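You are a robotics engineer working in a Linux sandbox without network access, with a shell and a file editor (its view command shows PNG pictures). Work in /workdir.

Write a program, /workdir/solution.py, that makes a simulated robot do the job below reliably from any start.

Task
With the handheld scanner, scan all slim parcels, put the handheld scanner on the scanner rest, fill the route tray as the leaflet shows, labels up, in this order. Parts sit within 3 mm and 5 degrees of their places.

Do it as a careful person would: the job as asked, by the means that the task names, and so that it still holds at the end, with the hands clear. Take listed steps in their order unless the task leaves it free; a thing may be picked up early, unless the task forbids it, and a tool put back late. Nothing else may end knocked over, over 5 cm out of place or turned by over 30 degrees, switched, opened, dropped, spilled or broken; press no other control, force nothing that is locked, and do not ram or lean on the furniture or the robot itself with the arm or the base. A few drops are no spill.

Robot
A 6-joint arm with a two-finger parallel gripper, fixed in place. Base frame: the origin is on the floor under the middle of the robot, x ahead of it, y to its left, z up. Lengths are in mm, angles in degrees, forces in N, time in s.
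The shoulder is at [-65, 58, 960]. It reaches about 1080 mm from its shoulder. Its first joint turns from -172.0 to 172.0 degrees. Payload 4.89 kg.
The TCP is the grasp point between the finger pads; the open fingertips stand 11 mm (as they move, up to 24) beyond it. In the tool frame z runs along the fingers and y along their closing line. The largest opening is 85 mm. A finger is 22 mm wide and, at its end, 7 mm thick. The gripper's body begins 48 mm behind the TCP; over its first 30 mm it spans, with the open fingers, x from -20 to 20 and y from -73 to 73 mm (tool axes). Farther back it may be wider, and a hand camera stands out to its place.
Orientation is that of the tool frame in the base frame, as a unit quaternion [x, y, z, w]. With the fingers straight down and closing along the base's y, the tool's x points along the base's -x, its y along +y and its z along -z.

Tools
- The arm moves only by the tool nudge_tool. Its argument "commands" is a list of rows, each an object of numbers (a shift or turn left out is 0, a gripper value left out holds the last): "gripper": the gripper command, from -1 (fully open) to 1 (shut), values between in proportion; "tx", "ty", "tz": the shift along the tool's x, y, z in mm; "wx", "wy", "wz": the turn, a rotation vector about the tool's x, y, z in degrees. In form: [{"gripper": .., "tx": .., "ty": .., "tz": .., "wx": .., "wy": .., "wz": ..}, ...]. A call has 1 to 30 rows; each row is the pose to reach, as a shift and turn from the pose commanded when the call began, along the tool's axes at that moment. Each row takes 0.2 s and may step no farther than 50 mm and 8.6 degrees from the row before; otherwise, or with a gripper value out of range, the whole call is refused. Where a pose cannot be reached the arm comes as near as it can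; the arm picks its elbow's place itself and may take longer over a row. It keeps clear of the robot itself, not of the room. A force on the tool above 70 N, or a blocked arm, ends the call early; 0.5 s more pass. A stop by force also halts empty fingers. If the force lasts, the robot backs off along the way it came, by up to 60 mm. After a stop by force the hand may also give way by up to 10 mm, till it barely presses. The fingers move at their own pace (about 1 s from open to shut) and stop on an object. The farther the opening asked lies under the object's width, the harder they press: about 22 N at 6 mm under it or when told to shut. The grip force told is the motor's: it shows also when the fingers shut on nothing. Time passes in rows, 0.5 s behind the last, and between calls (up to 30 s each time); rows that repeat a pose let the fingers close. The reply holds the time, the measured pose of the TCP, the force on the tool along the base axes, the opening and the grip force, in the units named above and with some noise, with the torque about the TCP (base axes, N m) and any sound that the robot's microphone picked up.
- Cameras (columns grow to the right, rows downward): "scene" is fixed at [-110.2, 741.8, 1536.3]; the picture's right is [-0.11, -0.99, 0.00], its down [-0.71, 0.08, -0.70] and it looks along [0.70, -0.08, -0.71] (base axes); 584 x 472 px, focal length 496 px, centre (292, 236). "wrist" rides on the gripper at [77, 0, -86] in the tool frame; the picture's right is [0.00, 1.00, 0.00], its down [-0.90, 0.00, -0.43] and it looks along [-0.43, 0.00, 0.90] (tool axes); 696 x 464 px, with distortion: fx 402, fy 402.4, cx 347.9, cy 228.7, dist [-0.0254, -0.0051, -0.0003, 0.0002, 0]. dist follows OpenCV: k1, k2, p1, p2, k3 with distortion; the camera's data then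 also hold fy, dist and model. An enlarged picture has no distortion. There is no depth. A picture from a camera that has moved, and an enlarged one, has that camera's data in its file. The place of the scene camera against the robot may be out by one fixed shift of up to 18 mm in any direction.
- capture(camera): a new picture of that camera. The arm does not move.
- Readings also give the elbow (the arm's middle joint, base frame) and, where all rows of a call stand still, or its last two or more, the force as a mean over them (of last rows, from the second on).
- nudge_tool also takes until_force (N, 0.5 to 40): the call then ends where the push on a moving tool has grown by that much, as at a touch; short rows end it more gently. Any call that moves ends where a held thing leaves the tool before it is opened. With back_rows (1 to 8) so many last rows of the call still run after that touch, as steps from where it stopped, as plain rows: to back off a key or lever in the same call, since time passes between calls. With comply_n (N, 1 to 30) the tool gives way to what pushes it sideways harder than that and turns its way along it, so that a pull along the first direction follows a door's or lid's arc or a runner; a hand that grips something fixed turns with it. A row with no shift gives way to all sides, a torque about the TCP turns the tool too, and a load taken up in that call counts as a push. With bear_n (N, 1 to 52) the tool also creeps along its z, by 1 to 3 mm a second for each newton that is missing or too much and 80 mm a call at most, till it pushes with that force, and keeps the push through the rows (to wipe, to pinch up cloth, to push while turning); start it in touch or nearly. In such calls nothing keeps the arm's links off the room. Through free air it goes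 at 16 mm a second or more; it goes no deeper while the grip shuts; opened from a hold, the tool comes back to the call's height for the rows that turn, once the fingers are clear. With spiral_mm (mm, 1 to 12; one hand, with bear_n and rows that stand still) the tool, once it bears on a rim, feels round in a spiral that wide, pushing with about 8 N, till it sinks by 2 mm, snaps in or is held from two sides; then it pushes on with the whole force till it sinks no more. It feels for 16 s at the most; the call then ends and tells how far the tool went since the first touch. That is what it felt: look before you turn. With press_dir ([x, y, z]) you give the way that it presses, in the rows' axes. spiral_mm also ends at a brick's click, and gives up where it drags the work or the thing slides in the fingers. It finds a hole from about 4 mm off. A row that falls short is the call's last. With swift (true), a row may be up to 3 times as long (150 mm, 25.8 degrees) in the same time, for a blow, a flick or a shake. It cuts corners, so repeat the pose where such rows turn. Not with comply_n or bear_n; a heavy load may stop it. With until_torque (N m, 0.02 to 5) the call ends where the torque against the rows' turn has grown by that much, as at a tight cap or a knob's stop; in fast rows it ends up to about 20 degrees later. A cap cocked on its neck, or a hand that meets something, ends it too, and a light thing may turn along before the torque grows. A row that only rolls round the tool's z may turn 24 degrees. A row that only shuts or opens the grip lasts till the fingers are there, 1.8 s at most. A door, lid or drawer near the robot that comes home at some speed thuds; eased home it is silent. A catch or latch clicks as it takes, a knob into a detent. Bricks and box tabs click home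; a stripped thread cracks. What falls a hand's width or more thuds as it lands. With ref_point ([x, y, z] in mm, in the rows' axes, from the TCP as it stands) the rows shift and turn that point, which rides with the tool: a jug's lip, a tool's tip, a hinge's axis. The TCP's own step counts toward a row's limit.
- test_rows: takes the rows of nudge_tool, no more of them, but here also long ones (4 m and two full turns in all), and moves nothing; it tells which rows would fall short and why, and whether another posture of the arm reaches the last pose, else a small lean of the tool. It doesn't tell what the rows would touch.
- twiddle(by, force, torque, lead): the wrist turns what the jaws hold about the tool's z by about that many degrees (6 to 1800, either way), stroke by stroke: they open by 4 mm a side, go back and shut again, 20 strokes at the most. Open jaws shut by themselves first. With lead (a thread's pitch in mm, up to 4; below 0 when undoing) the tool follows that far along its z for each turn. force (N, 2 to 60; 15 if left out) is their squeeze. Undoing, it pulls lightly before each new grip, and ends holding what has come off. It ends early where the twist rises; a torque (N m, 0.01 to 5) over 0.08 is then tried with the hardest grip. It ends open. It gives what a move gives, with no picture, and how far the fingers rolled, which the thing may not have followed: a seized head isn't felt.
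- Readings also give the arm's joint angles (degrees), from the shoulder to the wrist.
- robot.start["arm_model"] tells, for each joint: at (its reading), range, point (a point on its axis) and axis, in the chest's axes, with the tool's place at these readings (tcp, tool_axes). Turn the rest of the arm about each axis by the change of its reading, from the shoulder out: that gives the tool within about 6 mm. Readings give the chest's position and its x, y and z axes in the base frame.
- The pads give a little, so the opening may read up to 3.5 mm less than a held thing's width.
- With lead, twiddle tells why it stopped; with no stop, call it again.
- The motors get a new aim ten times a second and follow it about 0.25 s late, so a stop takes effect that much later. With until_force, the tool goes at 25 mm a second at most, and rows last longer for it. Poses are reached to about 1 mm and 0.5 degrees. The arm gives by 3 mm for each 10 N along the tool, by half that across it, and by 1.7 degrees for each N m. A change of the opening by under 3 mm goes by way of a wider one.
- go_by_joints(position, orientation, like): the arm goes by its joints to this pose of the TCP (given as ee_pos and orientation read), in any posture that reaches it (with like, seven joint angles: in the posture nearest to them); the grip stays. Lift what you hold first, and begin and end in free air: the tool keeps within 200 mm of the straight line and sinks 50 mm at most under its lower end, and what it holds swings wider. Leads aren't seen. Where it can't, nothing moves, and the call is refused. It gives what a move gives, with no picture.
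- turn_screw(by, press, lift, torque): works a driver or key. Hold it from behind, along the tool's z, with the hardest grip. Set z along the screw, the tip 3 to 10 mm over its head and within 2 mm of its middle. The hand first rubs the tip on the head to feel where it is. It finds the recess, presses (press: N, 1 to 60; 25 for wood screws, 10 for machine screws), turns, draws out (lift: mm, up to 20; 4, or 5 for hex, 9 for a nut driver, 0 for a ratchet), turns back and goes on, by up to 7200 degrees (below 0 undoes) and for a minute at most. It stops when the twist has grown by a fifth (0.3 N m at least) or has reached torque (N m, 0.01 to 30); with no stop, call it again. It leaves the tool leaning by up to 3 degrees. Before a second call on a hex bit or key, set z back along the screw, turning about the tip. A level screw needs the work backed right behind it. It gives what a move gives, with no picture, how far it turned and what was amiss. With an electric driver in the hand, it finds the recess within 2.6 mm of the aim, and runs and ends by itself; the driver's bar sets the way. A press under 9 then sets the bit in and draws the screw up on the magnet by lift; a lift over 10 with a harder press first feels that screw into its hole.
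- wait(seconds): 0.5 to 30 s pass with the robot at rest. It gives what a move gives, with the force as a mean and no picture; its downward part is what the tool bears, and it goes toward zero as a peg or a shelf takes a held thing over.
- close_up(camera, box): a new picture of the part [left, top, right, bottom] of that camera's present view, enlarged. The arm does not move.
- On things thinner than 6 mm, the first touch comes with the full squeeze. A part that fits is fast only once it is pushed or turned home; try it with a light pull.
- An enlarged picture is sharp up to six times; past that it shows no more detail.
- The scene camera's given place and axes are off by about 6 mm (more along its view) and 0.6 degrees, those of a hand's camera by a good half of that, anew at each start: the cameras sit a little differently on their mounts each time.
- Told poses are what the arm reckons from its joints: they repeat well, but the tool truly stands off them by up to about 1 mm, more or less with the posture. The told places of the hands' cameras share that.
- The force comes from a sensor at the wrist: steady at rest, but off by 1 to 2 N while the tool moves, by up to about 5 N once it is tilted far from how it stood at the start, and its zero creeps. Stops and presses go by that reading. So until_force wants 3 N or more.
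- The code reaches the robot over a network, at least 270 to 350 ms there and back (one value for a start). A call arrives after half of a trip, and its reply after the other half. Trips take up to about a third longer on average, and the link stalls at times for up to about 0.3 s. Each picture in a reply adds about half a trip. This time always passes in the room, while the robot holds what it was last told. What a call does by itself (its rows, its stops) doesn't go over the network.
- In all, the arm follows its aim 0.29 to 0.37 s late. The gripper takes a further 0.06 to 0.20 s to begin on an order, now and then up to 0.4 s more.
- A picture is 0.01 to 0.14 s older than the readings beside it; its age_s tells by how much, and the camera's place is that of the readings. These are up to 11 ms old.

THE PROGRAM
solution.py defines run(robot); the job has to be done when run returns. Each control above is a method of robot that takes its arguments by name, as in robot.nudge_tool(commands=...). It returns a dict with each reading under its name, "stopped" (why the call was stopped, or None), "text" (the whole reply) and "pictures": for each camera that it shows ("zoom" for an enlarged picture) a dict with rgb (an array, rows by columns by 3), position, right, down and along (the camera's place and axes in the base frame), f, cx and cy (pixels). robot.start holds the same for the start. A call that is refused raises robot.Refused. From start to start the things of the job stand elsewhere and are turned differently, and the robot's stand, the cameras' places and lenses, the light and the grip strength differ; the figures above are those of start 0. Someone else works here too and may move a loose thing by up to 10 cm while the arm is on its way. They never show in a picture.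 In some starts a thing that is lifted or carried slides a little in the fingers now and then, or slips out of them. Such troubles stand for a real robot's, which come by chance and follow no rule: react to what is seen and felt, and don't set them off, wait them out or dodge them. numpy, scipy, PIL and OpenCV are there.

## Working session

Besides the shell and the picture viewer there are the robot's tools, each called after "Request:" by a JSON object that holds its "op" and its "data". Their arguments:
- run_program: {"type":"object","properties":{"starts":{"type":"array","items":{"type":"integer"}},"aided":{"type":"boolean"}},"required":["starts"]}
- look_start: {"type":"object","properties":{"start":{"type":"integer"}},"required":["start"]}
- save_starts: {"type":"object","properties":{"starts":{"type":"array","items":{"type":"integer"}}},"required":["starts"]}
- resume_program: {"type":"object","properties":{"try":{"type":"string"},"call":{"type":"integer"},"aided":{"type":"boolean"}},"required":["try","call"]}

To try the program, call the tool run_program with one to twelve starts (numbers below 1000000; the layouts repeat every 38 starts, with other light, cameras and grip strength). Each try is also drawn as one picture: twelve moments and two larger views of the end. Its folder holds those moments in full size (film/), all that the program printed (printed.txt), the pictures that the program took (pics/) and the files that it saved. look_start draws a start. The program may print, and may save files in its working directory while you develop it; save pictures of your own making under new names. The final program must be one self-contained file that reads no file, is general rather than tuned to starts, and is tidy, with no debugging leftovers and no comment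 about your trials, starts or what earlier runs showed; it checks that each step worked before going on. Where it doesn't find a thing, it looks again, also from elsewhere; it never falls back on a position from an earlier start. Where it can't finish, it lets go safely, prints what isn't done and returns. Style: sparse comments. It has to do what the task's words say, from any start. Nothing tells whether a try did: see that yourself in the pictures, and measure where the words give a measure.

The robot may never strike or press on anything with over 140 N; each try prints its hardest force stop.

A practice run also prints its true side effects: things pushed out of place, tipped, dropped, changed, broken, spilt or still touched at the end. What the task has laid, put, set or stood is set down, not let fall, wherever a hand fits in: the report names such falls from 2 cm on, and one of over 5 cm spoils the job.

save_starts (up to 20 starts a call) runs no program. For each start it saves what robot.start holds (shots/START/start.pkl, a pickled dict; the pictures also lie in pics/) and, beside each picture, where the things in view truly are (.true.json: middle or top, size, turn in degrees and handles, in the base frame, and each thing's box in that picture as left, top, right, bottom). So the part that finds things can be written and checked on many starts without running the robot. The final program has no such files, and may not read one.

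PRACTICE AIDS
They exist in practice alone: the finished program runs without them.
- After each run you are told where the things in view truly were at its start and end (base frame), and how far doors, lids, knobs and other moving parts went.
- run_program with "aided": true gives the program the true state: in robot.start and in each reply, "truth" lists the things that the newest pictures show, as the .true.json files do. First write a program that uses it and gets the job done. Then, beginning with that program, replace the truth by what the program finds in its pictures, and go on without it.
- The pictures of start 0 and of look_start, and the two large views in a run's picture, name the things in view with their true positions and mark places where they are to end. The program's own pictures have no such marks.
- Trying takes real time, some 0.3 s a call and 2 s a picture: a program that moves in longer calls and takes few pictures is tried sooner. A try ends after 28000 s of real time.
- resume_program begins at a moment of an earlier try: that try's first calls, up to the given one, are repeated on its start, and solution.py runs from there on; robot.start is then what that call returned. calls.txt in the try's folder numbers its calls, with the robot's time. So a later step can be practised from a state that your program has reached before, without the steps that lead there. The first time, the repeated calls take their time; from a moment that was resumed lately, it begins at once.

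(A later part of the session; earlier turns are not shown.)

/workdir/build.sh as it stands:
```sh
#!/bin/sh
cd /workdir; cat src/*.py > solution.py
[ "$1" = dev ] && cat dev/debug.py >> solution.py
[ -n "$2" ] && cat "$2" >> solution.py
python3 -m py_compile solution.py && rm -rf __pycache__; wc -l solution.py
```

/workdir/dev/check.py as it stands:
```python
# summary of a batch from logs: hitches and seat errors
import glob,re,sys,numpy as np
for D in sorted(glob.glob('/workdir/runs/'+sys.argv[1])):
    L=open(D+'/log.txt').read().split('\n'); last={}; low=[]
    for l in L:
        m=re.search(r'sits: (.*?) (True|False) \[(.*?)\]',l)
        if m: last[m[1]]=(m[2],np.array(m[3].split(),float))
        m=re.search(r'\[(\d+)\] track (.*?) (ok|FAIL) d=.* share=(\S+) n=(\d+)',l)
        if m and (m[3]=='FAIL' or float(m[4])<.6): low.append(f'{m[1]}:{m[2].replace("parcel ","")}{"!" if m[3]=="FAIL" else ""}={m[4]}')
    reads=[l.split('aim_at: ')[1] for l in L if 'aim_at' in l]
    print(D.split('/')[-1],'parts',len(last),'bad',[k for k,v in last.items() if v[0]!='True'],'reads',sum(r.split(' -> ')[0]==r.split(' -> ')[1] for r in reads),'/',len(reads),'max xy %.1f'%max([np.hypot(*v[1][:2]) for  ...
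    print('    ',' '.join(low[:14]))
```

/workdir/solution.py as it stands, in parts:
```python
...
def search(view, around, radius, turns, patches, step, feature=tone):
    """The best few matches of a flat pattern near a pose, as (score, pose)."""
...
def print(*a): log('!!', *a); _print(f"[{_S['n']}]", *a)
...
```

Request:
{"op": "run_program", "data": {"starts": [117,118,119,120,121,122,123,124,125,126], "aided": true}}

```text
start 117: the program ran to its end; ended at 948 s after 457 calls; force stops 0; side effects: none; picture: runs/049_start117/film.png
truly, at the start (base frame, mm): handheld scanner middle [862.0, 167.0, 820.0], turned -47.0 degrees; scanner rest top [862.0, 168.0, 810.0], turned -47.0 degrees; slim parcel middle [386.0, 637.0, 783.0], turned -46.0 degrees; slim parcel middle [415.0, 865.0, 780.0], turned -51.0 degrees; slim parcel middle [450.0, 694.0, 785.0], turned 129.0 degrees; slim parcel middle [285.0, 751.0, 781.0], turned -52.0 degrees; slim parcel middle [515.0, 751.0, 782.0], turned -47.0 degrees; slim parcel middle [350.0, 808.0, 784.0], turned 134.0 degrees; white divider middle [714.0, 235.0, 774.0], turned -47.0 degrees; white divider middle [744.0, 262.0, 774.0], turned -47.0 degrees; white divider middle [773.0, 289.0, 774.0], turned -47.0 degrees; white divider middle [803.0, 316.0, 774.0], turned -47.0 degrees; orange route card middle [832.0, 344.0, 796.0], turned -47.0 degrees; front scan key middle [819.0, 127.0, 829.0], slid to -0.0 (shut 0.0, open 1.0); left scan key middle [846.0, 203.0, 820.0], slid to -0.0 (shut 0.0, open 1.0); blue route tray middle [630.0, 512.0, 768.0], turned -49.0 degrees
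truly, at the end (base frame, mm): handheld scanner middle [863.0, 168.0, 820.0], turned -47.0 degrees; scanner rest top [863.0, 168.0, 810.0], turned -47.0 degrees; slim parcel middle [636.0, 613.0, 785.0], turned -49.0 degrees; slim parcel middle [578.0, 563.0, 782.0], turned -49.0 degrees; slim parcel middle [522.0, 512.0, 787.0], turned -49.0 degrees; slim parcel middle [730.0, 504.0, 783.0], turned -49.0 degrees; slim parcel middle [674.0, 455.0, 784.0], turned -49.0 degrees; slim parcel middle [616.0, 404.0, 786.0], turned -49.0 degrees; white divider middle [607.0, 588.0, 771.0], turned -49.0 degrees; white divider middle [550.0, 538.0, 771.0], turned -48.0 degrees; white divider middle [702.0, 480.0, 771.0], turned -49.0 degrees; white divider middle [644.0, 430.0, 771.0], turned -48.0 degrees; orange route card middle [716.0, 589.0, 799.0], turned -48.0 degrees; front scan key middle [820.0, 128.0, 829.0], slid to -0.0 (shut 0.0, open 1.0); left scan key middle [847.0, 204.0, 820.0], slid to -0.0 (shut 0.0, open 1.0); wooden parts stand middle [814.0, 245.0, 780.0], turned -47.0 degrees
truly, parts that move: front scan key slides from 0 (shut) to 1 (open) mm: -0 at the start, -0 to -0 on the way, -0 at the end; left scan key slides from 0 (shut) to 1 (open) mm: -0 at the start, -0 to 1.2 on the way, -0 at the end; right scan key slides from 0 (shut) to 1 (open) mm: -0 at the start, -0 to 1.2 on the way, -0 at the end; scanner power key slides from 0 (shut) to 1 (open) mm: -0 at the start, -0 to -0 on the way, -0 at the end

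start 118: the program ran to its end; ended at 952 s after 469 calls; force stops 0; side effects: none; picture: runs/049_start118/film.png
truly, at the start (base frame, mm): handheld scanner middle [860.0, 146.0, 820.0], turned -47.0 degrees; scanner rest top [860.0, 146.0, 810.0], turned -47.0 degrees; slim parcel middle [386.0, 637.0, 783.0], turned -46.0 degrees; slim parcel middle [415.0, 865.0, 780.0], turned -51.0 degrees; slim parcel middle [450.0, 694.0, 785.0], turned 129.0 degrees; slim parcel middle [285.0, 751.0, 781.0], turned -52.0 degrees; slim parcel middle [515.0, 751.0, 782.0], turned -47.0 degrees; slim parcel middle [350.0, 808.0, 784.0], turned 134.0 degrees; white divider middle [711.0, 212.0, 774.0], turned -47.0 degrees; white divider middle [740.0, 240.0, 774.0], turned -47.0 degrees; white divider middle [770.0, 267.0, 774.0], turned -47.0 degrees; white divider middle [799.0, 294.0, 774.0], turned -47.0 degrees; orange route card middle [828.0, 322.0, 796.0], turned -47.0 degrees
truly, at the end (base frame, mm): handheld scanner middle [860.0, 146.0, 820.0], turned -47.0 degrees; scanner rest top [860.0, 146.0, 810.0], turned -47.0 degrees; slim parcel middle [635.0, 613.0, 785.0], turned -49.0 degrees; slim parcel middle [578.0, 562.0, 782.0], turned -49.0 degrees; slim parcel middle [521.0, 512.0, 787.0], turned -49.0 degrees; slim parcel middle [731.0, 505.0, 783.0], turned -49.0 degrees; slim parcel middle [674.0, 454.0, 784.0], turned -49.0 degrees; slim parcel middle [616.0, 404.0, 786.0], turned -49.0 degrees; white divider middle [607.0, 587.0, 771.0], turned -49.0 degrees; white divider middle [549.0, 538.0, 771.0], turned -49.0 degrees; white divider middle [702.0, 479.0, 771.0], turned -49.0 degrees; white divider middle [644.0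, 430.0, 771.0], turned -49.0 degrees; orange route card middle [717.0, 588.0, 799.0], turned -49.0 degrees; front scan key middle [817.0, 106.0, 829.0], slid to -0.0 (shut 0.0, open 1.0); left scan key middle [843.0, 182.0, 820.0], slid to -0.0 (shut 0.0, open 1.0); wooden parts stand middle [810.0, 223.0, 780.0], turned -47.0 degrees
truly, parts that move: front scan key slides from 0 (shut) to 1 (open) mm: -0 at the start, -0 to -0 on the way, -0 at the end; left scan key slides from 0 (shut) to 1 (open) mm: -0 at the start, -0 to 1.2 on the way, -0 at the end; right scan key slides from 0 (shut) to 1 (open) mm: -0 at the start, -0 to 1.2 on the way, -0 at the end; scanner power key slides from 0 (shut) to 1 (open) mm: -0 at the start, -0 to -0 on the way, -0 at the end
[330] parcel K-37: the arm stopped short (stopped in row 8: the held thing left the tool; the commanded pose is now the measured one)

start 119: the program ran to its end; ended at 937 s after 454 calls; force stops 0; side effects: none; picture: runs/049_start119/film.png
truly, at the start (base frame, mm): handheld scanner middle [920.0, -45.0, 820.0], turned -52.0 degrees; scanner rest top [920.0, -45.0, 810.0], turned -52.0 degrees; slim parcel middle [421.0, 460.0, 783.0], turned -46.0 degrees; slim parcel middle [450.0, 688.0, 780.0], turned -51.0 degrees; slim parcel middle [486.0, 517.0, 785.0], turned 129.0 degrees; slim parcel middle [321.0, 575.0, 781.0], turned -52.0 degrees; slim parcel middle [550.0, 574.0, 782.0], turned -47.0 degrees; slim parcel middle [385.0, 631.0, 784.0], turned 134.0 degrees; white divider middle [778.0, 34.0, 774.0], turned -52.0 degrees; white divider middle [809.0, 58.0, 774.0], turned -52.0 degrees; white divider middle [841.0, 83.0, 774.0], turned -52.0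 degrees; white divider middle [872.0, 108.0, 774.0], turned -52.0 degrees; orange route card middle [903.0, 133.0, 796.0], turned -52.0 degrees; blue route tray middle [665.0, 335.0, 768.0], turned -49.0 degrees; grey inbound tray middle [436.0, 574.0, 756.0], turned -49.0 degrees
truly, at the end (base frame, mm): handheld scanner middle [920.0, -45.0, 820.0], turned -52.0 degrees; scanner rest top [920.0, -45.0, 810.0], turned -52.0 degrees; slim parcel middle [671.0, 436.0, 785.0], turned -49.0 degrees; slim parcel middle [614.0, 386.0, 782.0], turned -49.0 degrees; slim parcel middle [557.0, 336.0, 787.0], turned -49.0 degrees; slim parcel middle [767.0, 328.0, 783.0], turned -49.0 degrees; slim parcel middle [709.0, 278.0, 784.0], turned -49.0 degrees; slim parcel middle [652.0, 228.0, 786.0], turned -49.0 degrees; white divider middle [643.0, 411.0, 771.0], turned -49.0 degrees; white divider middle [585.0, 361.0, 771.0], turned -49.0 degrees; white divider middle [737.0, 303.0, 771.0], turned -49.0 degrees; white divider middle [679.0, 253.0, 771.0], turned -49.0 degrees; orange route card middle [753.0, 413.0, 800.0], turned -49.0 degrees; front scan key middle [874.0, -82.0, 829.0], slid to -0.0 (shut 0.0, open 1.0); left scan key middle [906.0, -8.0, 820.0], slid to -0.0 (shut 0.0, open 1.0); right scan key middle [952.0, -67.0, 820.0], slid to -0.0 (shut 0.0, open 1.0)
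truly, parts that move: front scan key slides from 0 (shut) to 1 (open) mm: -0 at the start, -0 to -0 on the way, -0 at the end; right scan key slides from 0 (shut) to 1 (open) mm: -0 at the start, -0 to 1.2 on the way, -0 at the end; left scan key slides from 0 (shut) to 1 (open) mm: -0 at the start, -0 to 1.2 on the way, -0 at the end; scanner power key slides from 0 (shut) to 1 (open) mm: -0 at the start, -0 to -0 on the way, -0 at the end

start 120: the program ran to its end; ended at 952 s after 464 calls; force stops 0; side effects: none; picture: runs/049_start120/film.png
truly, at the start (base frame, mm): handheld scanner middle [885.0, 38.0, 820.0], turned -55.0 degrees; scanner rest top [885.0, 38.0, 810.0], turned -55.0 degrees; slim parcel middle [386.0, 567.0, 783.0], turned -46.0 degrees; slim parcel middle [414.0, 794.0, 780.0], turned -51.0 degrees; slim parcel middle [450.0, 623.0, 785.0], turned 129.0 degrees; slim parcel middle [285.0, 681.0, 781.0], turned -52.0 degrees; slim parcel middle [515.0, 680.0, 782.0], turned -47.0 degrees; slim parcel middle [350.0, 737.0, 784.0], turned 134.0 degrees; white divider middle [746.0, 124.0, 774.0], turned -55.0 degrees; white divider middle [779.0, 147.0, 774.0], turned -55.0 degrees; white divider middle [812.0, 170.0, 774.0], turned -55.0 degrees; white divider middle [844.0, 193.0, 774.0], turned -55.0 degrees; orange route card middle [877.0, 216.0, 796.0], turned -55.0 degrees; blue route tray middle [630.0, 441.0, 768.0], turned -49.0 degrees
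truly, at the end (base frame, mm): handheld scanner middle [885.0, 38.0, 820.0], turned -54.0 degrees; scanner rest top [885.0, 38.0, 810.0], turned -55.0 degrees; slim parcel middle [635.0, 542.0, 785.0], turned -48.0 degrees; slim parcel middle [577.0, 492.0, 782.0], turned -49.0 degrees; slim parcel middle [520.0, 441.0, 787.0], turned -49.0 degrees; slim parcel middle [730.0, 434.0, 783.0], turned -49.0 degrees; slim parcel middle [673.0, 384.0, 784.0], turned -49.0 degrees; slim parcel middle [615.0, 334.0, 786.0], turned -49.0 degrees; white divider middle [606.0, 517.0, 771.0], turned -49.0 degrees; white divider middle [701.0, 408.0, 771.0], turned -49.0 degrees; white divider middle [644.0, 360.0, 771.0], turned -48.0 degrees; orange route card middle [718.0, 519.0, 800.0], turned -49.0 degrees; front scan key middle [837.0, 4.0, 829.0], slid to -0.0 (shut 0.0, open 1.0); left scan key middle [873.0, 76.0, 820.0], slid to -0.0 (shut 0.0, open 1.0); right scan key middle [916.0, 15.0, 820.0], slid to -0.0 (shut 0.0, open 1.0); wooden parts stand middle [846.0, 121.0, 780.0], turned -55.0 degrees
truly, parts that move: front scan key slides from 0 (shut) to 1 (open) mm: -0 at the start, -0 to -0 on the way, -0 at the end; right scan key slides from 0 (shut) to 1 (open) mm: -0 at the start, -0 to 1.3 on the way, -0 at the end; left scan key slides from 0 (shut) to 1 (open) mm: -0 at the start, -0 to 1.3 on the way, -0 at the end; scanner power key slides from 0 (shut) to 1 (open) mm: -0 at the start, -0 to -0 on the way, -0 at the end

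start 121: the program ran to its end; ended at 899 s after 465 calls; force stops 0; side effects: none; picture: runs/049_start121/film.png
truly, at the start (base frame, mm): handheld scanner middle [883.0, 95.0, 820.0], turned -59.0 degrees; scanner rest top [883.0, 95.0, 810.0], turned -59.0 degrees; slim parcel middle [421.0, 602.0, 783.0], turned -46.0 degrees; slim parcel middle [450.0, 830.0, 780.0], turned -51.0 degrees; slim parcel middle [485.0, 659.0, 785.0], turned 129.0 degrees; slim parcel middle [321.0, 716.0, 781.0], turned -52.0 degrees; slim parcel middle [550.0, 715.0, 782.0], turned -47.0 degrees; slim parcel middle [385.0, 773.0, 784.0], turned 134.0 degrees; white divider middle [752.0, 191.0, 774.0], turned -59.0 degrees; white divider middle [786.0, 212.0, 774.0], turned -59.0 degrees; white divider middle [820.0, 233.0, 774.0], turned -59.0 degrees; white divider middle [854.0, 253.0, 774.0], turned -59.0 degrees; orange route card middle [889.0, 274.0, 796.0], turned -59.0 degrees; front scan key middle [833.0, 64.0, 829.0], slid to -0.0 (shut 0.0, open 1.0); left scan key middle [874.0, 133.0, 820.0], slid to -0.0 (shut 0.0, open 1.0); wooden parts stand middle [851.0, 181.0, 780.0], turned -59.0 degrees
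truly, at the end (base frame, mm): handheld scanner middle [883.0, 95.0, 820.0], turned -59.0 degrees; scanner rest top [883.0, 95.0, 810.0], turned -59.0 degrees; slim parcel middle [671.0, 578.0, 785.0], turned -49.0 degrees; slim parcel middle [613.0, 528.0, 782.0], turned -49.0 degrees; slim parcel middle [556.0, 477.0, 787.0], turned -49.0 degrees; slim parcel middle [765.0, 470.0, 783.0], turned -49.0 degrees; slim parcel middle [708.0, 420.0, 784.0], turned -49.0 degrees; slim parcel middle [651.0, 370.0, 786.0], turned -48.0 degrees; white divider middle [641.0, 553.0, 771.0], turned -48.0 degrees; white divider middle [585.0, 503.0, 771.0], turned -49.0 degrees; white divider middle [737.0, 445.0, 771.0], turned -49.0 degrees; white divider middle [679.0, 395.0, 771.0], turned -49.0 degrees; orange route card middle [752.0, 553.0, 799.0], turned -48.0 degrees; front scan key middle [833.0, 65.0, 829.0], slid to -0.0 (shut 0.0, open 1.0); left scan key middle [874.0, 134.0, 820.0], slid to -0.0 (shut 0.0, open 1.0); wooden parts stand middle [851.0, 181.0, 780.0], turned -59.0 degrees
truly, parts that move: front scan key slides from 0 (shut) to 1 (open) mm: -0 at the start, -0 to -0 on the way, -0 at the end; left scan key slides from 0 (shut) to 1 (open) mm: -0 at the start, -0 to 1.2 on the way, -0 at the end; right scan key slides from 0 (shut) to 1 (open) mm: -0 at the start, -0 to 1.2 on the way, -0 at the end; scanner power key slides from 0 (shut) to 1 (open) mm: -0 at the start, -0 to -0 on the way, -0 at the end

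start 122: the program ran to its end; ended at 942 s after 452 calls; force stops 0; side effects: none; picture: runs/049_start122/film.png
truly, at the start (base frame, mm): handheld scanner middle [853.0, 126.0, 820.0], turned -54.0 degrees; scanner rest top [853.0, 127.0, 810.0], turned -54.0 degrees; slim parcel middle [350.0, 672.0, 783.0], turned -46.0 degrees; slim parcel middle [379.0, 900.0, 780.0], turned -51.0 degrees; slim parcel middle [415.0, 729.0, 785.0], turned 129.0 degrees; slim parcel middle [250.0, 787.0, 781.0], turned -52.0 degrees; slim parcel middle [480.0, 786.0, 782.0], turned -47.0 degrees; slim parcel middle [315.0, 843.0, 784.0], turned 134.0 degrees; white divider middle [713.0, 210.0, 774.0], turned -54.0 degrees; white divider middle [745.0, 234.0, 774.0], turned -54.0 degrees; white divider middle [778.0, 258.0, 774.0], turned -54.0 degrees; white divider middle [810.0, 281.0, 774.0], turned -54.0 degrees; orange route card middle [842.0, 305.0, 796.0], turned -54.0 degrees; blue route tray middle [594.0, 547.0, 768.0], turned -49.0 degrees
truly, at the end (base frame, mm): handheld scanner middle [853.0, 127.0, 820.0], turned -54.0 degrees; scanner rest top [853.0, 127.0, 810.0], turned -54.0 degrees; slim parcel middle [601.0, 649.0, 785.0], turned -49.0 degrees; slim parcel middle [543.0, 598.0, 782.0], turned -49.0 degrees; slim parcel middle [487.0, 548.0, 787.0], turned -49.0 degrees; slim parcel middle [697.0, 539.0, 783.0], turned -49.0 degrees; slim parcel middle [640.0, 489.0, 784.0], turned -49.0 degrees; slim parcel middle [582.0, 439.0, 786.0], turned -49.0 degrees; white divider middle [572.0, 623.0, 771.0], turned -49.0 degrees; white divider middle [515.0, 573.0, 771.0], turned -49.0 degrees; white divider middle [667.0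, 515.0, 771.0], turned -49.0 degrees; white divider middle [609.0, 464.0, 771.0], turned -49.0 degrees; orange route card middle [681.0, 623.0, 799.0], turned -49.0 degrees; front scan key middle [805.0, 92.0, 829.0], slid to -0.0 (shut 0.0, open 1.0); left scan key middle [840.0, 164.0, 820.0], slid to -0.0 (shut 0.0, open 1.0); wooden parts stand middle [813.0, 209.0, 780.0], turned -54.0 degrees
truly, parts that move: front scan key slides from 0 (shut) to 1 (open) mm: -0 at the start, -0 to -0 on the way, -0 at the end; left scan key slides from 0 (shut) to 1 (open) mm: -0 at the start, -0 to 1.3 on the way, -0 at the end; right scan key slides from 0 (shut) to 1 (open) mm: -0 at the start, -0 to 1.3 on the way, -0 at the end; scanner power key slides from 0 (shut) to 1 (open) mm: -0 at the start, -0 to -0 on the way, -0 at the end

start 123: the program ran to its end; ended at 1019 s after 497 calls; force stops 0; side effects: none; picture: runs/049_start123/film.png
truly, at the start (base frame, mm): handheld scanner middle [798.0, 184.0, 820.0], turned -51.0 degrees; scanner rest top [798.0, 185.0, 810.0], turned -51.0 degrees; slim parcel middle [350.0, 672.0, 783.0], turned -46.0 degrees; slim parcel middle [379.0, 900.0, 780.0], turned -51.0 degrees; slim parcel middle [415.0, 729.0, 785.0], turned 129.0 degrees; slim parcel middle [250.0, 787.0, 781.0], turned -52.0 degrees; slim parcel middle [480.0, 786.0, 782.0], turned -47.0 degrees; slim parcel middle [315.0, 843.0, 784.0], turned 134.0 degrees; white divider middle [654.0, 262.0, 774.0], turned -51.0 degrees; white divider middle [686.0, 287.0, 774.0], turned -51.0 degrees; white divider middle [717.0, 312.0, 774.0], turned -51.0 degrees; white divider middle [748.0, 337.0, 774.0], turned -51.0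 degrees; orange route card middle [779.0, 362.0, 796.0], turned -51.0 degrees; blue route tray middle [594.0, 547.0, 768.0], turned -49.0 degrees
truly, at the end (base frame, mm): handheld scanner middle [798.0, 185.0, 820.0], turned -51.0 degrees; scanner rest top [798.0, 185.0, 810.0], turned -51.0 degrees; slim parcel middle [601.0, 649.0, 785.0], turned -49.0 degrees; slim parcel middle [543.0, 599.0, 782.0], turned -49.0 degrees; slim parcel middle [486.0, 547.0, 787.0], turned -49.0 degrees; slim parcel middle [696.0, 541.0, 783.0], turned -49.0 degrees; slim parcel middle [639.0, 491.0, 784.0], turned -48.0 degrees; slim parcel middle [581.0, 440.0, 786.0], turned -49.0 degrees; white divider middle [571.0, 623.0, 771.0], turned -49.0 degrees; white divider middle [514.0, 573.0, 771.0], turned -49.0 degrees; white divider middle [667.0, 515.0, 771.0], turned -49.0 degrees; white divider middle [610.0, 465.0, 771.0], turned -49.0 degrees; orange route card middle [682.0, 623.0, 799.0], turned -49.0 degrees; front scan key middle [752.0, 149.0, 829.0], slid to -0.0 (shut 0.0, open 1.0); left scan key middle [785.0, 222.0, 820.0], slid to -0.0 (shut 0.0, open 1.0); right scan key middle [831.0, 164.0, 820.0], slid to -0.0 (shut 0.0, open 1.0)
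truly, parts that move: front scan key slides from 0 (shut) to 1 (open) mm: -0 at the start, -0 to -0 on the way, -0 at the end; right scan key slides from 0 (shut) to 1 (open) mm: -0 at the start, -0 to 1.2 on the way, -0 at the end; left scan key slides from 0 (shut) to 1 (open) mm: -0 at the start, -0 to 1.2 on the way, -0 at the end; scanner power key slides from 0 (shut) to 1 (open) mm: -0 at the start, -0 to -0 on the way, -0 at the end

start 124: the program ran to its end; ended at 994 s after 483 calls; force stops 0; side effects: none; picture: runs/049_start124/film.png
truly, at the start (base frame, mm): handheld scanner middle [895.0, 185.0, 820.0], turned -48.0 degrees; scanner rest top [895.0, 186.0, 810.0], turned -48.0 degrees; slim parcel middle [421.0, 672.0, 783.0], turned -46.0 degrees; slim parcel middle [450.0, 900.0, 780.0], turned -51.0 degrees; slim parcel middle [486.0, 729.0, 785.0], turned 129.0 degrees; slim parcel middle [321.0, 787.0, 781.0], turned -52.0 degrees; slim parcel middle [550.0, 786.0, 782.0], turned -47.0 degrees; slim parcel middle [385.0, 843.0, 784.0], turned 134.0 degrees; white divider middle [747.0, 254.0, 774.0], turned -48.0 degrees; white divider middle [777.0, 281.0, 774.0], turned -48.0 degrees; white divider middle [807.0, 308.0, 774.0], turned -48.0 degrees; white divider middle [836.0, 335.0, 774.0], turned -48.0 degrees; orange route card middle [866.0, 362.0, 796.0], turned -48.0 degrees; blue route tray middle [665.0, 547.0, 768.0], turned -49.0 degrees; front scan key middle [851.0, 146.0, 829.0], slid to -0.0 (shut 0.0, open 1.0)
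truly, at the end (base frame, mm): handheld scanner middle [896.0, 185.0, 820.0], turned -48.0 degrees; scanner rest top [895.0, 186.0, 810.0], turned -48.0 degrees; slim parcel middle [671.0, 649.0, 785.0], turned -48.0 degrees; slim parcel middle [616.0, 598.0, 782.0], turned 131.0 degrees; slim parcel middle [558.0, 548.0, 787.0], turned -49.0 degrees; slim parcel middle [767.0, 541.0, 783.0], turned -49.0 degrees; slim parcel middle [710.0, 491.0, 784.0], turned -48.0 degrees; slim parcel middle [652.0, 440.0, 786.0], turned -49.0 degrees; white divider middle [643.0, 623.0, 771.0], turned -49.0 degrees; white divider middle [585.0, 573.0, 771.0], turned -49.0 degrees; white divider middle [738.0, 516.0, 771.0], turned -49.0 degrees; white divider middle [681.0, 465.0, 771.0], turned -49.0 degrees; orange route card middle [751.0, 622.0, 799.0], turned -49.0 degrees; front scan key middle [852.0, 145.0, 829.0], slid to -0.0 (shut 0.0, open 1.0); left scan key middle [880.0, 221.0, 820.0], slid to -0.0 (shut 0.0, open 1.0); wooden parts stand middle [847.0, 264.0, 780.0], turned -48.0 degrees
truly, parts that move: front scan key slides from 0 (shut) to 1 (open) mm: -0 at the start, -0 to -0 on the way, -0 at the end; left scan key slides from 0 (shut) to 1 (open) mm: -0 at the start, -0 to 1.2 on the way, -0 at the end; right scan key slides from 0 (shut) to 1 (open) mm: -0 at the start, -0 to 1.2 on the way, -0 at the end; scanner power key slides from 0 (shut) to 1 (open) mm: -0 at the start, -0 to -0 on the way, -0 at the end

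start 125: the program ran to its end; ended at 1022 s after 504 calls; force stops 0; side effects: none; picture: runs/049_start125/film.png
truly, at the start (base frame, mm): handheld scanner middle [857.0, 56.0, 820.0], turned -54.0 degrees; scanner rest top [857.0, 57.0, 810.0], turned -54.0 degrees; slim parcel middle [386.0, 566.0, 783.0], turned -46.0 degrees; slim parcel middle [415.0, 794.0, 780.0], turned -51.0 degrees; slim parcel middle [450.0, 623.0, 785.0], turned 129.0 degrees; slim parcel middle [285.0, 681.0, 781.0], turned -52.0 degrees; slim parcel middle [515.0, 680.0, 782.0], turned -47.0 degrees; slim parcel middle [350.0, 737.0, 784.0], turned 134.0 degrees; white divider middle [718.0, 141.0, 774.0], turned -54.0 degrees; white divider middle [750.0, 165.0, 774.0], turned -54.0 degrees; white divider middle [782.0, 188.0, 774.0], turned -54.0 degrees; white divider middle [815.0, 212.0, 774.0], turned -54.0 degrees; orange route card middle [847.0, 235.0, 796.0], turned -54.0 degrees; front scan key middle [809.0, 22.0, 829.0], slid to -0.0 (shut 0.0, open 1.0); left scan key middle [845.0, 94.0, 820.0], slid to -0.0 (shut 0.0, open 1.0); wooden parts stand middle [818.0, 140.0, 780.0], turned -54.0 degrees
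truly, at the end (base frame, mm): handheld scanner middle [858.0, 57.0, 820.0], turned -54.0 degrees; scanner rest top [857.0, 57.0, 810.0], turned -54.0 degrees; slim parcel middle [635.0, 543.0, 785.0], turned -49.0 degrees; slim parcel middle [578.0, 492.0, 782.0], turned -49.0 degrees; slim parcel middle [522.0, 442.0, 787.0], turned -49.0 degrees; slim parcel middle [729.0, 435.0, 783.0], turned -49.0 degrees; slim parcel middle [672.0, 385.0, 784.0], turned -49.0 degrees; slim parcel middle [616.0, 334.0, 786.0], turned -49.0 degrees; white divider middle [606.0, 518.0, 771.0], turned -49.0 degrees; white divider middle [549.0, 468.0, 771.0], turned -48.0 degrees; white divider middle [702.0, 410.0, 771.0], turned -49.0 degrees; white divider middle [646.0, 358.0, 771.0], turned -49.0 degrees; orange route card middle [717.0, 518.0, 799.0], turned -48.0 degrees; front scan key middle [810.0, 22.0, 829.0], slid to -0.0 (shut 0.0, open 1.0); left scan key middle [846.0, 94.0, 820.0], slid to -0.0 (shut 0.0, open 1.0); wooden parts stand middle [818.0, 140.0, 780.0], turned -54.0 degrees
truly, parts that move: front scan key slides from 0 (shut) to 1 (open) mm: -0 at the start, -0 to -0 on the way, -0 at the end; left scan key slides from 0 (shut) to 1 (open) mm: -0 at the start, -0 to 1.3 on the way, -0 at the end; right scan key slides from 0 (shut) to 1 (open) mm: -0 at the start, -0 to 1.3 on the way, -0 at the end; scanner power key slides from 0 (shut) to 1 (open) mm: -0 at the start, -0 to -0 on the way, -0 at the end
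[478] parcel M-05: the fingers did not get round it

start 126: the program ran to its end; ended at 976 s after 485 calls; force stops 0; side effects: none; picture: runs/049_start126/film.png
truly, at the start (base frame, mm): handheld scanner middle [903.0, 191.0, 820.0], turned -46.0 degrees; scanner rest top [903.0, 192.0, 810.0], turned -46.0 degrees; slim parcel middle [367.0, 624.0, 779.0], turned 132.0 degrees; slim parcel middle [450.0, 900.0, 780.0], turned -51.0 degrees; slim parcel middle [467.0, 709.0, 785.0], turned -60.0 degrees; slim parcel middle [321.0, 787.0, 781.0], turned -52.0 degrees; slim parcel middle [550.0, 786.0, 782.0], turned -47.0 degrees; slim parcel middle [385.0, 843.0, 784.0], turned 134.0 degrees; white divider middle [753.0, 255.0, 774.0], turned -46.0 degrees; white divider middle [782.0, 283.0, 774.0], turned -46.0 degrees; white divider middle [810.0, 311.0, 774.0], turned -46.0 degrees; white divider middle [839.0, 339.0, 774.0], turned -46.0 degrees; orange route card middle [868.0, 367.0, 796.0], turned -46.0 degrees
truly, at the end (base frame, mm): handheld scanner middle [904.0, 192.0, 820.0], turned -46.0 degrees; scanner rest top [903.0, 192.0, 810.0], turned -46.0 degrees; slim parcel middle [671.0, 648.0, 785.0], turned -48.0 degrees; slim parcel middle [614.0, 598.0, 782.0], turned -49.0 degrees; slim parcel middle [557.0, 548.0, 787.0], turned -49.0 degrees; slim parcel middle [766.0, 541.0, 783.0], turned -49.0 degrees; slim parcel middle [709.0, 489.0, 784.0], turned -49.0 degrees; slim parcel middle [651.0, 440.0, 786.0], turned -49.0 degrees; white divider middle [642.0, 624.0, 771.0], turned -49.0 degrees; white divider middle [585.0, 573.0, 771.0], turned -48.0 degrees; white divider middle [737.0, 515.0, 771.0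], turned -49.0 degrees; white divider middle [681.0, 465.0, 771.0], turned -49.0 degrees; orange route card middle [751.0, 622.0, 799.0], turned -49.0 degrees; front scan key middle [861.0, 151.0, 829.0], slid to -0.0 (shut 0.0, open 1.0); left scan key middle [886.0, 227.0, 820.0], slid to -0.0 (shut 0.0, open 1.0); wooden parts stand middle [853.0, 269.0, 780.0], turned -46.0 degrees
truly, parts that move: front scan key slides from 0 (shut) to 1 (open) mm: -0 at the start, -0 to -0 on the way, -0 at the end; left scan key slides from 0 (shut) to 1 (open) mm: -0 at the start, -0 to 1.2 on the way, -0 at the end; right scan key slides from 0 (shut) to 1 (open) mm: -0 at the start, -0 to 1.2 on the way, -0 at the end; scanner power key slides from 0 (shut) to 1 (open) mm: -0 at the start, -0 to -0 on the way, -0 at the end
```

```bash
cd /workdir; python3 dev/check.py '049_*'; sed -n '/sits: parcel K-37/,/choose: parcel K-14/p' runs/049_start124/log.txt | cut -c1-170
```

```text
049_start117 parts 12 bad [] reads 6 / 6 max xy 1.0
     19:stand!=0.06 309:route card!=0.00 312:route card!=0.00 363:route tray=0.46
049_start118 parts 12 bad [] reads 6 / 6 max xy 1.3
     31:route tray=0.50 44:route tray=0.49 58:route tray=0.46 80:route tray=0.42 101:route tray=0.42 125:route tray=0.49 149:route tray=0.42 157:route tray=0.48 159:route tray=0.58 173:route tray=0.44 180:route tray=0.55 185:route tray=0.59 309:route card!=0.00 312:route card!=0.00
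049_start119 parts 12 bad [] reads 6 / 6 max xy 1.2
     303:route card!=0.00 307:route card!=0.00 448:route tray=0.54
049_start120 parts 12 bad [] reads 6 / 6 max xy 1.3
     45:route tray=0.52 182:route tray=0.53 313:route card!=0.00 317:route card!=0.00
049_start121 parts 12 bad [] reads 6 / 6 max xy 1.3
     47:route tray=0.54 61:route tray=0.59 90:route tray=0.52 173:route tray=0.58 313:route card!=0.00 316:route card!=0.00
049_start122 parts 12 bad [] reads 6 / 6 max xy 1.7
     22:stand=0.53 61:route tray=0.49 124:route tray=0.52 172:route tray=0.59 303:route card!=0.00 307:route card!=0.00 401:route tray=0.58 415:route tray=0.48 423:route tray=0.54 446:route tray=0.39
049_start123 parts 12 bad [] reads 6 / 6 max xy 1.9
     22:stand=0.59 41:route tray=0.52 43:route tray=0.54 61:route tray=0.52 63:route tray=0.54 77:route tray=0.56 93:route tray=0.42 115:route tray=0.43 123:route tray=0.46 125:route tray=0.47 139:route tray=0.47 161:route tray=0.45 184:route tray=0.45 204:route tray=0.47
049_start124 parts 12 bad [] reads 6 / 6 max xy 1.5
     19:stand!=0.02 24:stand=0.52 35:route tray=0.50 41:route tray=0.59 46:route tray=0.38 58:route tray=0.51 150:route tray=0.43 268:divider 3=0.59 315:route card!=0.00 318:route card!=0.00 370:route tray=0.59 461:route tray=0.58
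049_start125 parts 12 bad [] reads 6 / 6 max xy 1.4
     202:route tray=0.53 346:route card!=0.00 349:route card!=0.00 416:route tray=0.57 424:route tray=0.45 477:M-05!=0.34 498:route tray=0.53
049_start126 parts 12 bad [] reads 6 / 6 max xy 1.1
     33:route tray=0.50 46:route tray=0.41 82:route tray=0.55 106:route tray=0.45 130:route tray=0.42 153:route tray=0.46 173:route tray=0.45 309:route card!=0.00 312:route card!=0.00
  [348 t=695] sits: parcel K-37 True [-0.04  0.67  0.69  0.   -0.   -0.03]
  [348 t=695] choose: parcel K-22 grip [11.9  -1.19  8.26] z [-0.57  0.06 -0.82] x -0.8 place [-72.   0.  52.   0.   0. 180.]
    [351] track parcel K-22 ok d=[-0.53 -0.21  1.25  0.   -0.   -0.12] share=1.00 n=190 at [450.92 901.2  806.31 -50.73]
    [355] feel step 5.0 left [-0.03 -0.44 -0.17] F=[-1.1 -1.   1.4] w=66.4
    [356] track parcel K-22 ok d=[-0.07 -0.12  0.    0.   -0.   -0.01] share=0.94 n=151 at [450.77 901.18 806.31 -50.74]
    [357] shut w=52.9 f=27.3
    [359] track parcel K-22 ok d=[-0.61  0.6   0.09  0.   -1.21  0.25] share=0.77 n=115 at [451.03 902.95 878.21 -50.63]
    [362] feel step 5.0 left [0.59 0.03 0.05] F=[ 0.  -0.3 -2.1] w=52.9
    [363] track parcel K-22 ok d=[ 0.24 -0.04 -0.25 -0.    0.74  0.02] share=0.99 n=132 at [617.62 598.17 879.93 131.64]
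    [363] track route tray ok d=[ 0.52 -0.71  0.    0.   -0.   -0.02] share=0.93 n=345 at [663.   543.23 756.   -48.7 ]
    [366] feel step 5.0 left [ 0.25  0.67 -0.06] F=[-0.1 -0.1 -2. ] w=52.9
      [367 t=739] STOP stopped in row 6: the force on the tool changed by a F=[ 0.4  0.3 -0.8] at [608.8 608.5 817.1] w=52.9
    [367] feel step 2.0 left [ 0.05  0.77 30.54] F=[ 0.4  0.3 -0.8] w=52.9
    [370] track route tray ok d=[ 0.01 -0.24  0.    0.   -0.    0.02] share=0.59 n=518 at [662.83 543.07 756.   -48.68]
    [370] track parcel K-22 ok d=[-0.81 -1.36  0.82  0.    0.   -0.27] share=1.00 n=190 at [616.84 597.43 808.82 131.06]
  [370 t=743] sits: parcel K-22 False [  0.81   1.36   0.82   0.     0.   179.73]
  [370 t=743] choose: parcel K-22 grip [-0.   -1.45  2.7 ] z [ 0.    0.07 -1.  ] x -1.0 place [-72.   0.  52.   0.   0. 180.]
    [373] track route tray ok d=[-0.31  0.47  0.    0.   -0.    0.04] share=0.62 n=377 at [662.98 543.62 756.   -48.64]
    [373] track parcel K-22 ok d=[ 0.19 -0.01 -0.65  0.    0.   -0.08] share=0.80 n=163 at [616.84 598.1  808.17 131.02]
  [373 t=749] sits: parcel K-22 False [  0.62   1.37   0.17   0.     0.   179.66]
  [373 t=749] sits: parcel K-22 True [-0.62 -1.37  0.17  0.    0.   -0.34]
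  [373 t=749] choose: parcel K-14 grip [-0.    0.   -3.65] z [ 0.  0. -1.] x -1.0 place [-72.  76.  58.   0.   0.   0.]
  [464 t=943] sits: parcel K-37 True [ 0.08  0.6   0.69  0.   -0.   -0.1 ]
    [464] track parcel K-22 ok d=[-0.35  0.08  0.    0.    0.   -0.03] share=0.97 n=135 at [617.28 597.96 808.17 131.03]
  [464 t=943] sits: parcel K-22 False [  0.97   1.29   0.17   0.     0.   179.63]
    [464] track parcel K-14 ok d=[-0.07  0.31  0.    0.   -0.   -0.2 ] share=1.00 n=114 at [672.92 648.86 814.38 -48.45]
  [464 t=943] sits: parcel K-14 True [-0.41  0.69  0.38  0.   -0.    0.15]
    [464] track parcel M-41 ok d=[-0.1  -0.12  0.    0.   -0.   -0.02] share=1.00 n=124 at [653.71 439.88 816.86 -48.56]
  [464 t=943] sits: parcel M-41 True [-0.36  0.07  0.86  0.   -0.    0.04]
    [464] track parcel M-18 ok d=[ 0.09 -0.07  0.    0.   -0.    0.02] share=1.00 n=128 at [711.05 491.05 812.79 -48.42]
  [464 t=943] sits: parcel M-18 True [-0.82  0.92  0.79  0.   -0.    0.18]
    [464] track parcel M-05 ok d=[-0.2   0.55  0.    0.   -0.    0.26] share=1.00 n=112 at [768.33 541.2  810.54 -48.34]
  [464 t=943] sits: parcel M-05 True [-0.56  1.05  0.54  0.   -0.    0.26]
    [466] track route tray ok d=[ 0.01 -0.01  0.    0.   -0.   -0.  ] share=0.88 n=1006 at [663.28 543.81 756.   -48.6 ]
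    [468] track parcel K-22 ok d=[ 0.42 -0.86  3.37  0.   -0.   -0.33] share=0.92 n=146 at [616.74 597.38 809.37 -48.93]
  [468 t=952] choose: parcel K-22 grip [-16.31  -1.42  10.53] z [ 0.21  0.07 -0.98] x 1.0 place [-72.   0.  52.   0.   0. 180.]
    [471] track route tray ok d=[-0.93  0.19  0.    0.   -0.   -0.05] share=0.69 n=543 at [662.81 544.64 756.   -48.65]
    [471] track parcel K-22 ok d=[ 0.02 -0.76 -0.83  0.    0.    0.  ] share=0.98 n=188 at [616.87 598.76 808.55 131.02]
  [471 t=961] sits: parcel K-22 False [  1.02   1.27   0.55   0.     0.   179.67]
  [471 t=961] sits: parcel K-22 True [-1.02 -1.27  0.55  0.    0.   -0.33]
    [473] track route tray ok d=[ 0.75 -0.29  0.    0.   -0.    0.07] share=0.89 n=993 at [663.08 543.89 756.   -48.58]
    [473] track parcel K-37 ok d=[ 0.1  -0.03  0.    0.   -0.    0.01] share=1.00 n=128 at [558.98 547.97 818.69 -48.6 ]
  [473 t=967] sits: parcel K-37 True [ 0.06  0.64  0.69  0.   -0.   -0.02]
    [473] track parcel K-22 ok d=[-0.07  0.13  0.    0.    0.   -0.06] share=0.97 n=135 at [617.03 597.82 808.55 131.03]
  [473 t=967] sits: parcel K-22 False [  1.09   1.14   0.55   0.     0.   179.61]
    [473] track parcel K-14 ok d=[-0.01  0.5   0.    0.   -0.   -0.22] share=1.00 n=110 at [672.87 649.01 814.38 -48.45]
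  [473 t=967] sits: parcel K-14 True [-0.36  0.88  0.38  0.   -0.    0.13]
    [473] track parcel M-41 ok d=[-0.03 -0.15  0.    0.   -0.   -0.05] share=1.00 n=124 at [653.56 439.87 816.86 -48.57]
  [473 t=967] sits: parcel M-41 True [-0.3   0.05  0.86  0.   -0.    0.01]
    [473] track parcel M-18 ok d=[ 0.13 -0.02  0.    0.   -0.    0.06] share=1.00 n=128 at [710.93 491.13 812.79 -48.36]
  [473 t=967] sits: parcel M-18 True [-0.78  0.97  0.79  0.   -0.    0.22]
    [473] track parcel M-05 ok d=[-0.1   0.59  0.    0.   -0.    0.28] share=1.00 n=108 at [768.23 541.25 810.54 -48.3 ]
  [473 t=967] sits: parcel M-05 True [-0.46  1.1   0.54  0.   -0.    0.28]
    [475] track route tray ok d=[ 0.14 -0.01  0.    0.   -0.   -0.  ] share=0.89 n=1001 at [663.17 543.77 756.   -48.58]
    [477] track parcel K-22 ok d=[-0.11 -0.35  3.87  0.   -0.   -0.35] share=0.99 n=151 at [616.84 597.7  809.87 -48.93]
  [477 t=976] choose: parcel K-22 grip [-28.31  -1.42  10.53] z [ 0.21  0.07 -0.98] x 1.0 place [-72.   0.  52.   0.   0. 180.]
    [480] track route tray ok d=[-0.69 -0.02  0.    0.   -0.   -0.11] share=0.82 n=655 at [662.69 544.28 756.   -48.7 ]
    [480] track parcel K-22 ok d=[-0.02 -0.3  -1.2   0.    0.    0.06] share=0.97 n=186 at [616.71 598.48 808.67 131.01]
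  [480 t=985] sits: parcel K-22 False [  0.93   1.23   0.67   0.     0.   179.71]
  [480 t=985] sits: parcel K-22 True [-0.93 -1.23  0.67  0.    0.   -0.29]
    [482] track stand ok d=[ 0.83  1.05  0.    0.   -0.    0.64] share=1.00 n=335 at [849.88 263.05 758.   -48.05]
    [482] track scanner ok d=[-0.18 -0.18  0.    0.    0.    0.08] share=1.00 n=118 at [897.17 184.28 829.35  42.28]
  [482 t=991] sits: scanner True [-0.48 -0.2  -0.15  0.    0.    0.33]
```

```bash
cd /workdir
cp -r src tmp/src_0910 && ./build.sh && (python3 -m pyflakes solution.py 2>&1 | head); python3 - <<'E'
import ast,re,collections
s=open('/workdir/solution.py').read(); t=ast.parse(s)
names=collections.Counter(re.findall(r'[A-Za-z_][A-Za-z_0-9]*',s))
defs=set()
for n in ast.walk(t):
    if isinstance(n,(ast.FunctionDef,ast.ClassDef)): defs.add(n.name)
    elif isinstance(n,ast.Name) and isinstance(n.ctx,ast.Store): defs.add(n.id)
    elif isinstance(n,ast.Attribute) and isinstance(n.ctx,ast.Store): defs.add(n.attr)
    elif isinstance(n,ast.alias): defs.add(n.asname or n.name)
    elif isinstance(n,ast.arg): defs.add(n.arg)
print('used once:',[d for d in defs if names[d]<2])
for f in ast.walk(t):
    if isinstance(f,ast.FunctionDef):
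        st={n.id for n in ast.walk(f) if isinstance(n,ast.Name) and isinstance(n.ctx,ast.Store)}
        ld={n.id for n in ast.walk(f) if isinstance(n,ast.Name) and isinstance(n.ctx,ast.Load)}
        if st-ld-{'_'}: print(f.name,st-ld-{'_'})
L=s.split('\n'); print('longest',max(map(len,L)),'over 125:',sum(len(l)>125 for l in L))
print([i for i,l in enumerate(L,1) if re.search(r'truth|open\(|start [0-9]|trial|debug|TODO',l)])
E
grep -n "#" solution.py | cut -c1-170
```

```text
1383 solution.py
python3.13: No module named pyflakes
used once: ['run']
longest 136 over 125: 8
[]
13:# Millimetres and degrees. A part's frame lies in the middle of its top face with x along its length.
14:# The frames of tray and stand lie in the middle of their floors, x to the right and y to the back.
28:PARCELS = {  # in the leaflet's order
114:# ---------------------------------------------------------------- seeing
118:FLAT, UPRIGHT, GRIPPED, FREE = [0, 1, 5], [0, 1, 2, 5], [0, 1, 2, 4, 5], [0, 1, 2, 3, 4, 5]  # axes that a fit may move
119:WIDE = (10.0, 5.0, 3.0, 1.5)  # how far edges are looked for, round by round, from a rough start
390:# ---------------------------------------------------------------- the things
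395:    least = (0.45, 30)  # share (along each axis) and number of edge points that have to match
396:    spare, lift = 14.0, 50.0  # added opening of the fingers; height from which it is approached
397:    play, turns = (2.0, 2.0, 5.0), (0, 180)  # how far from its place it may sit, and which ways round
398:    descent, tries = [(5.0, 5.0)], [(0, 0)]  # (height, step) stages of lowering it; shifts to try where it catches
399:    leans = [*map(pitch, (0, 12, -12, 30, -30)), *map(roll, (15, -15, 30, -30))]  # tried where it does not seem level
553:    fixtures = ([(frame(90, -17, 52), (76, 100, 52))]  # the rest, and the rack's pegs with room for closing fingers
655:    rests = [(21, 21, 0), (23, 57, 0), (57, 23, 0), (8, 8, 90), (8, 42, 90), (42, 8, 90), (38, 38, 90)]  # heights of its ends, lean
784:# ---------------------------------------------------------------- the arm
870:            self.aim = blend(part[-1], self.pose, 0.35)  # works off the servos' offset without chasing their scatter
900:# ---------------------------------------------------------------- the job
905:PARKING = frame(-118, 0, 0, 180) @ pitch(14.7) @ frame(-78, 0, SCANNER[2])  # nose on the floor, tail on the middle wall
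943:    # -------- getting about
986:    # -------- finding
1076:    # -------- taking and setting down
1309:    # -------- the steps
```

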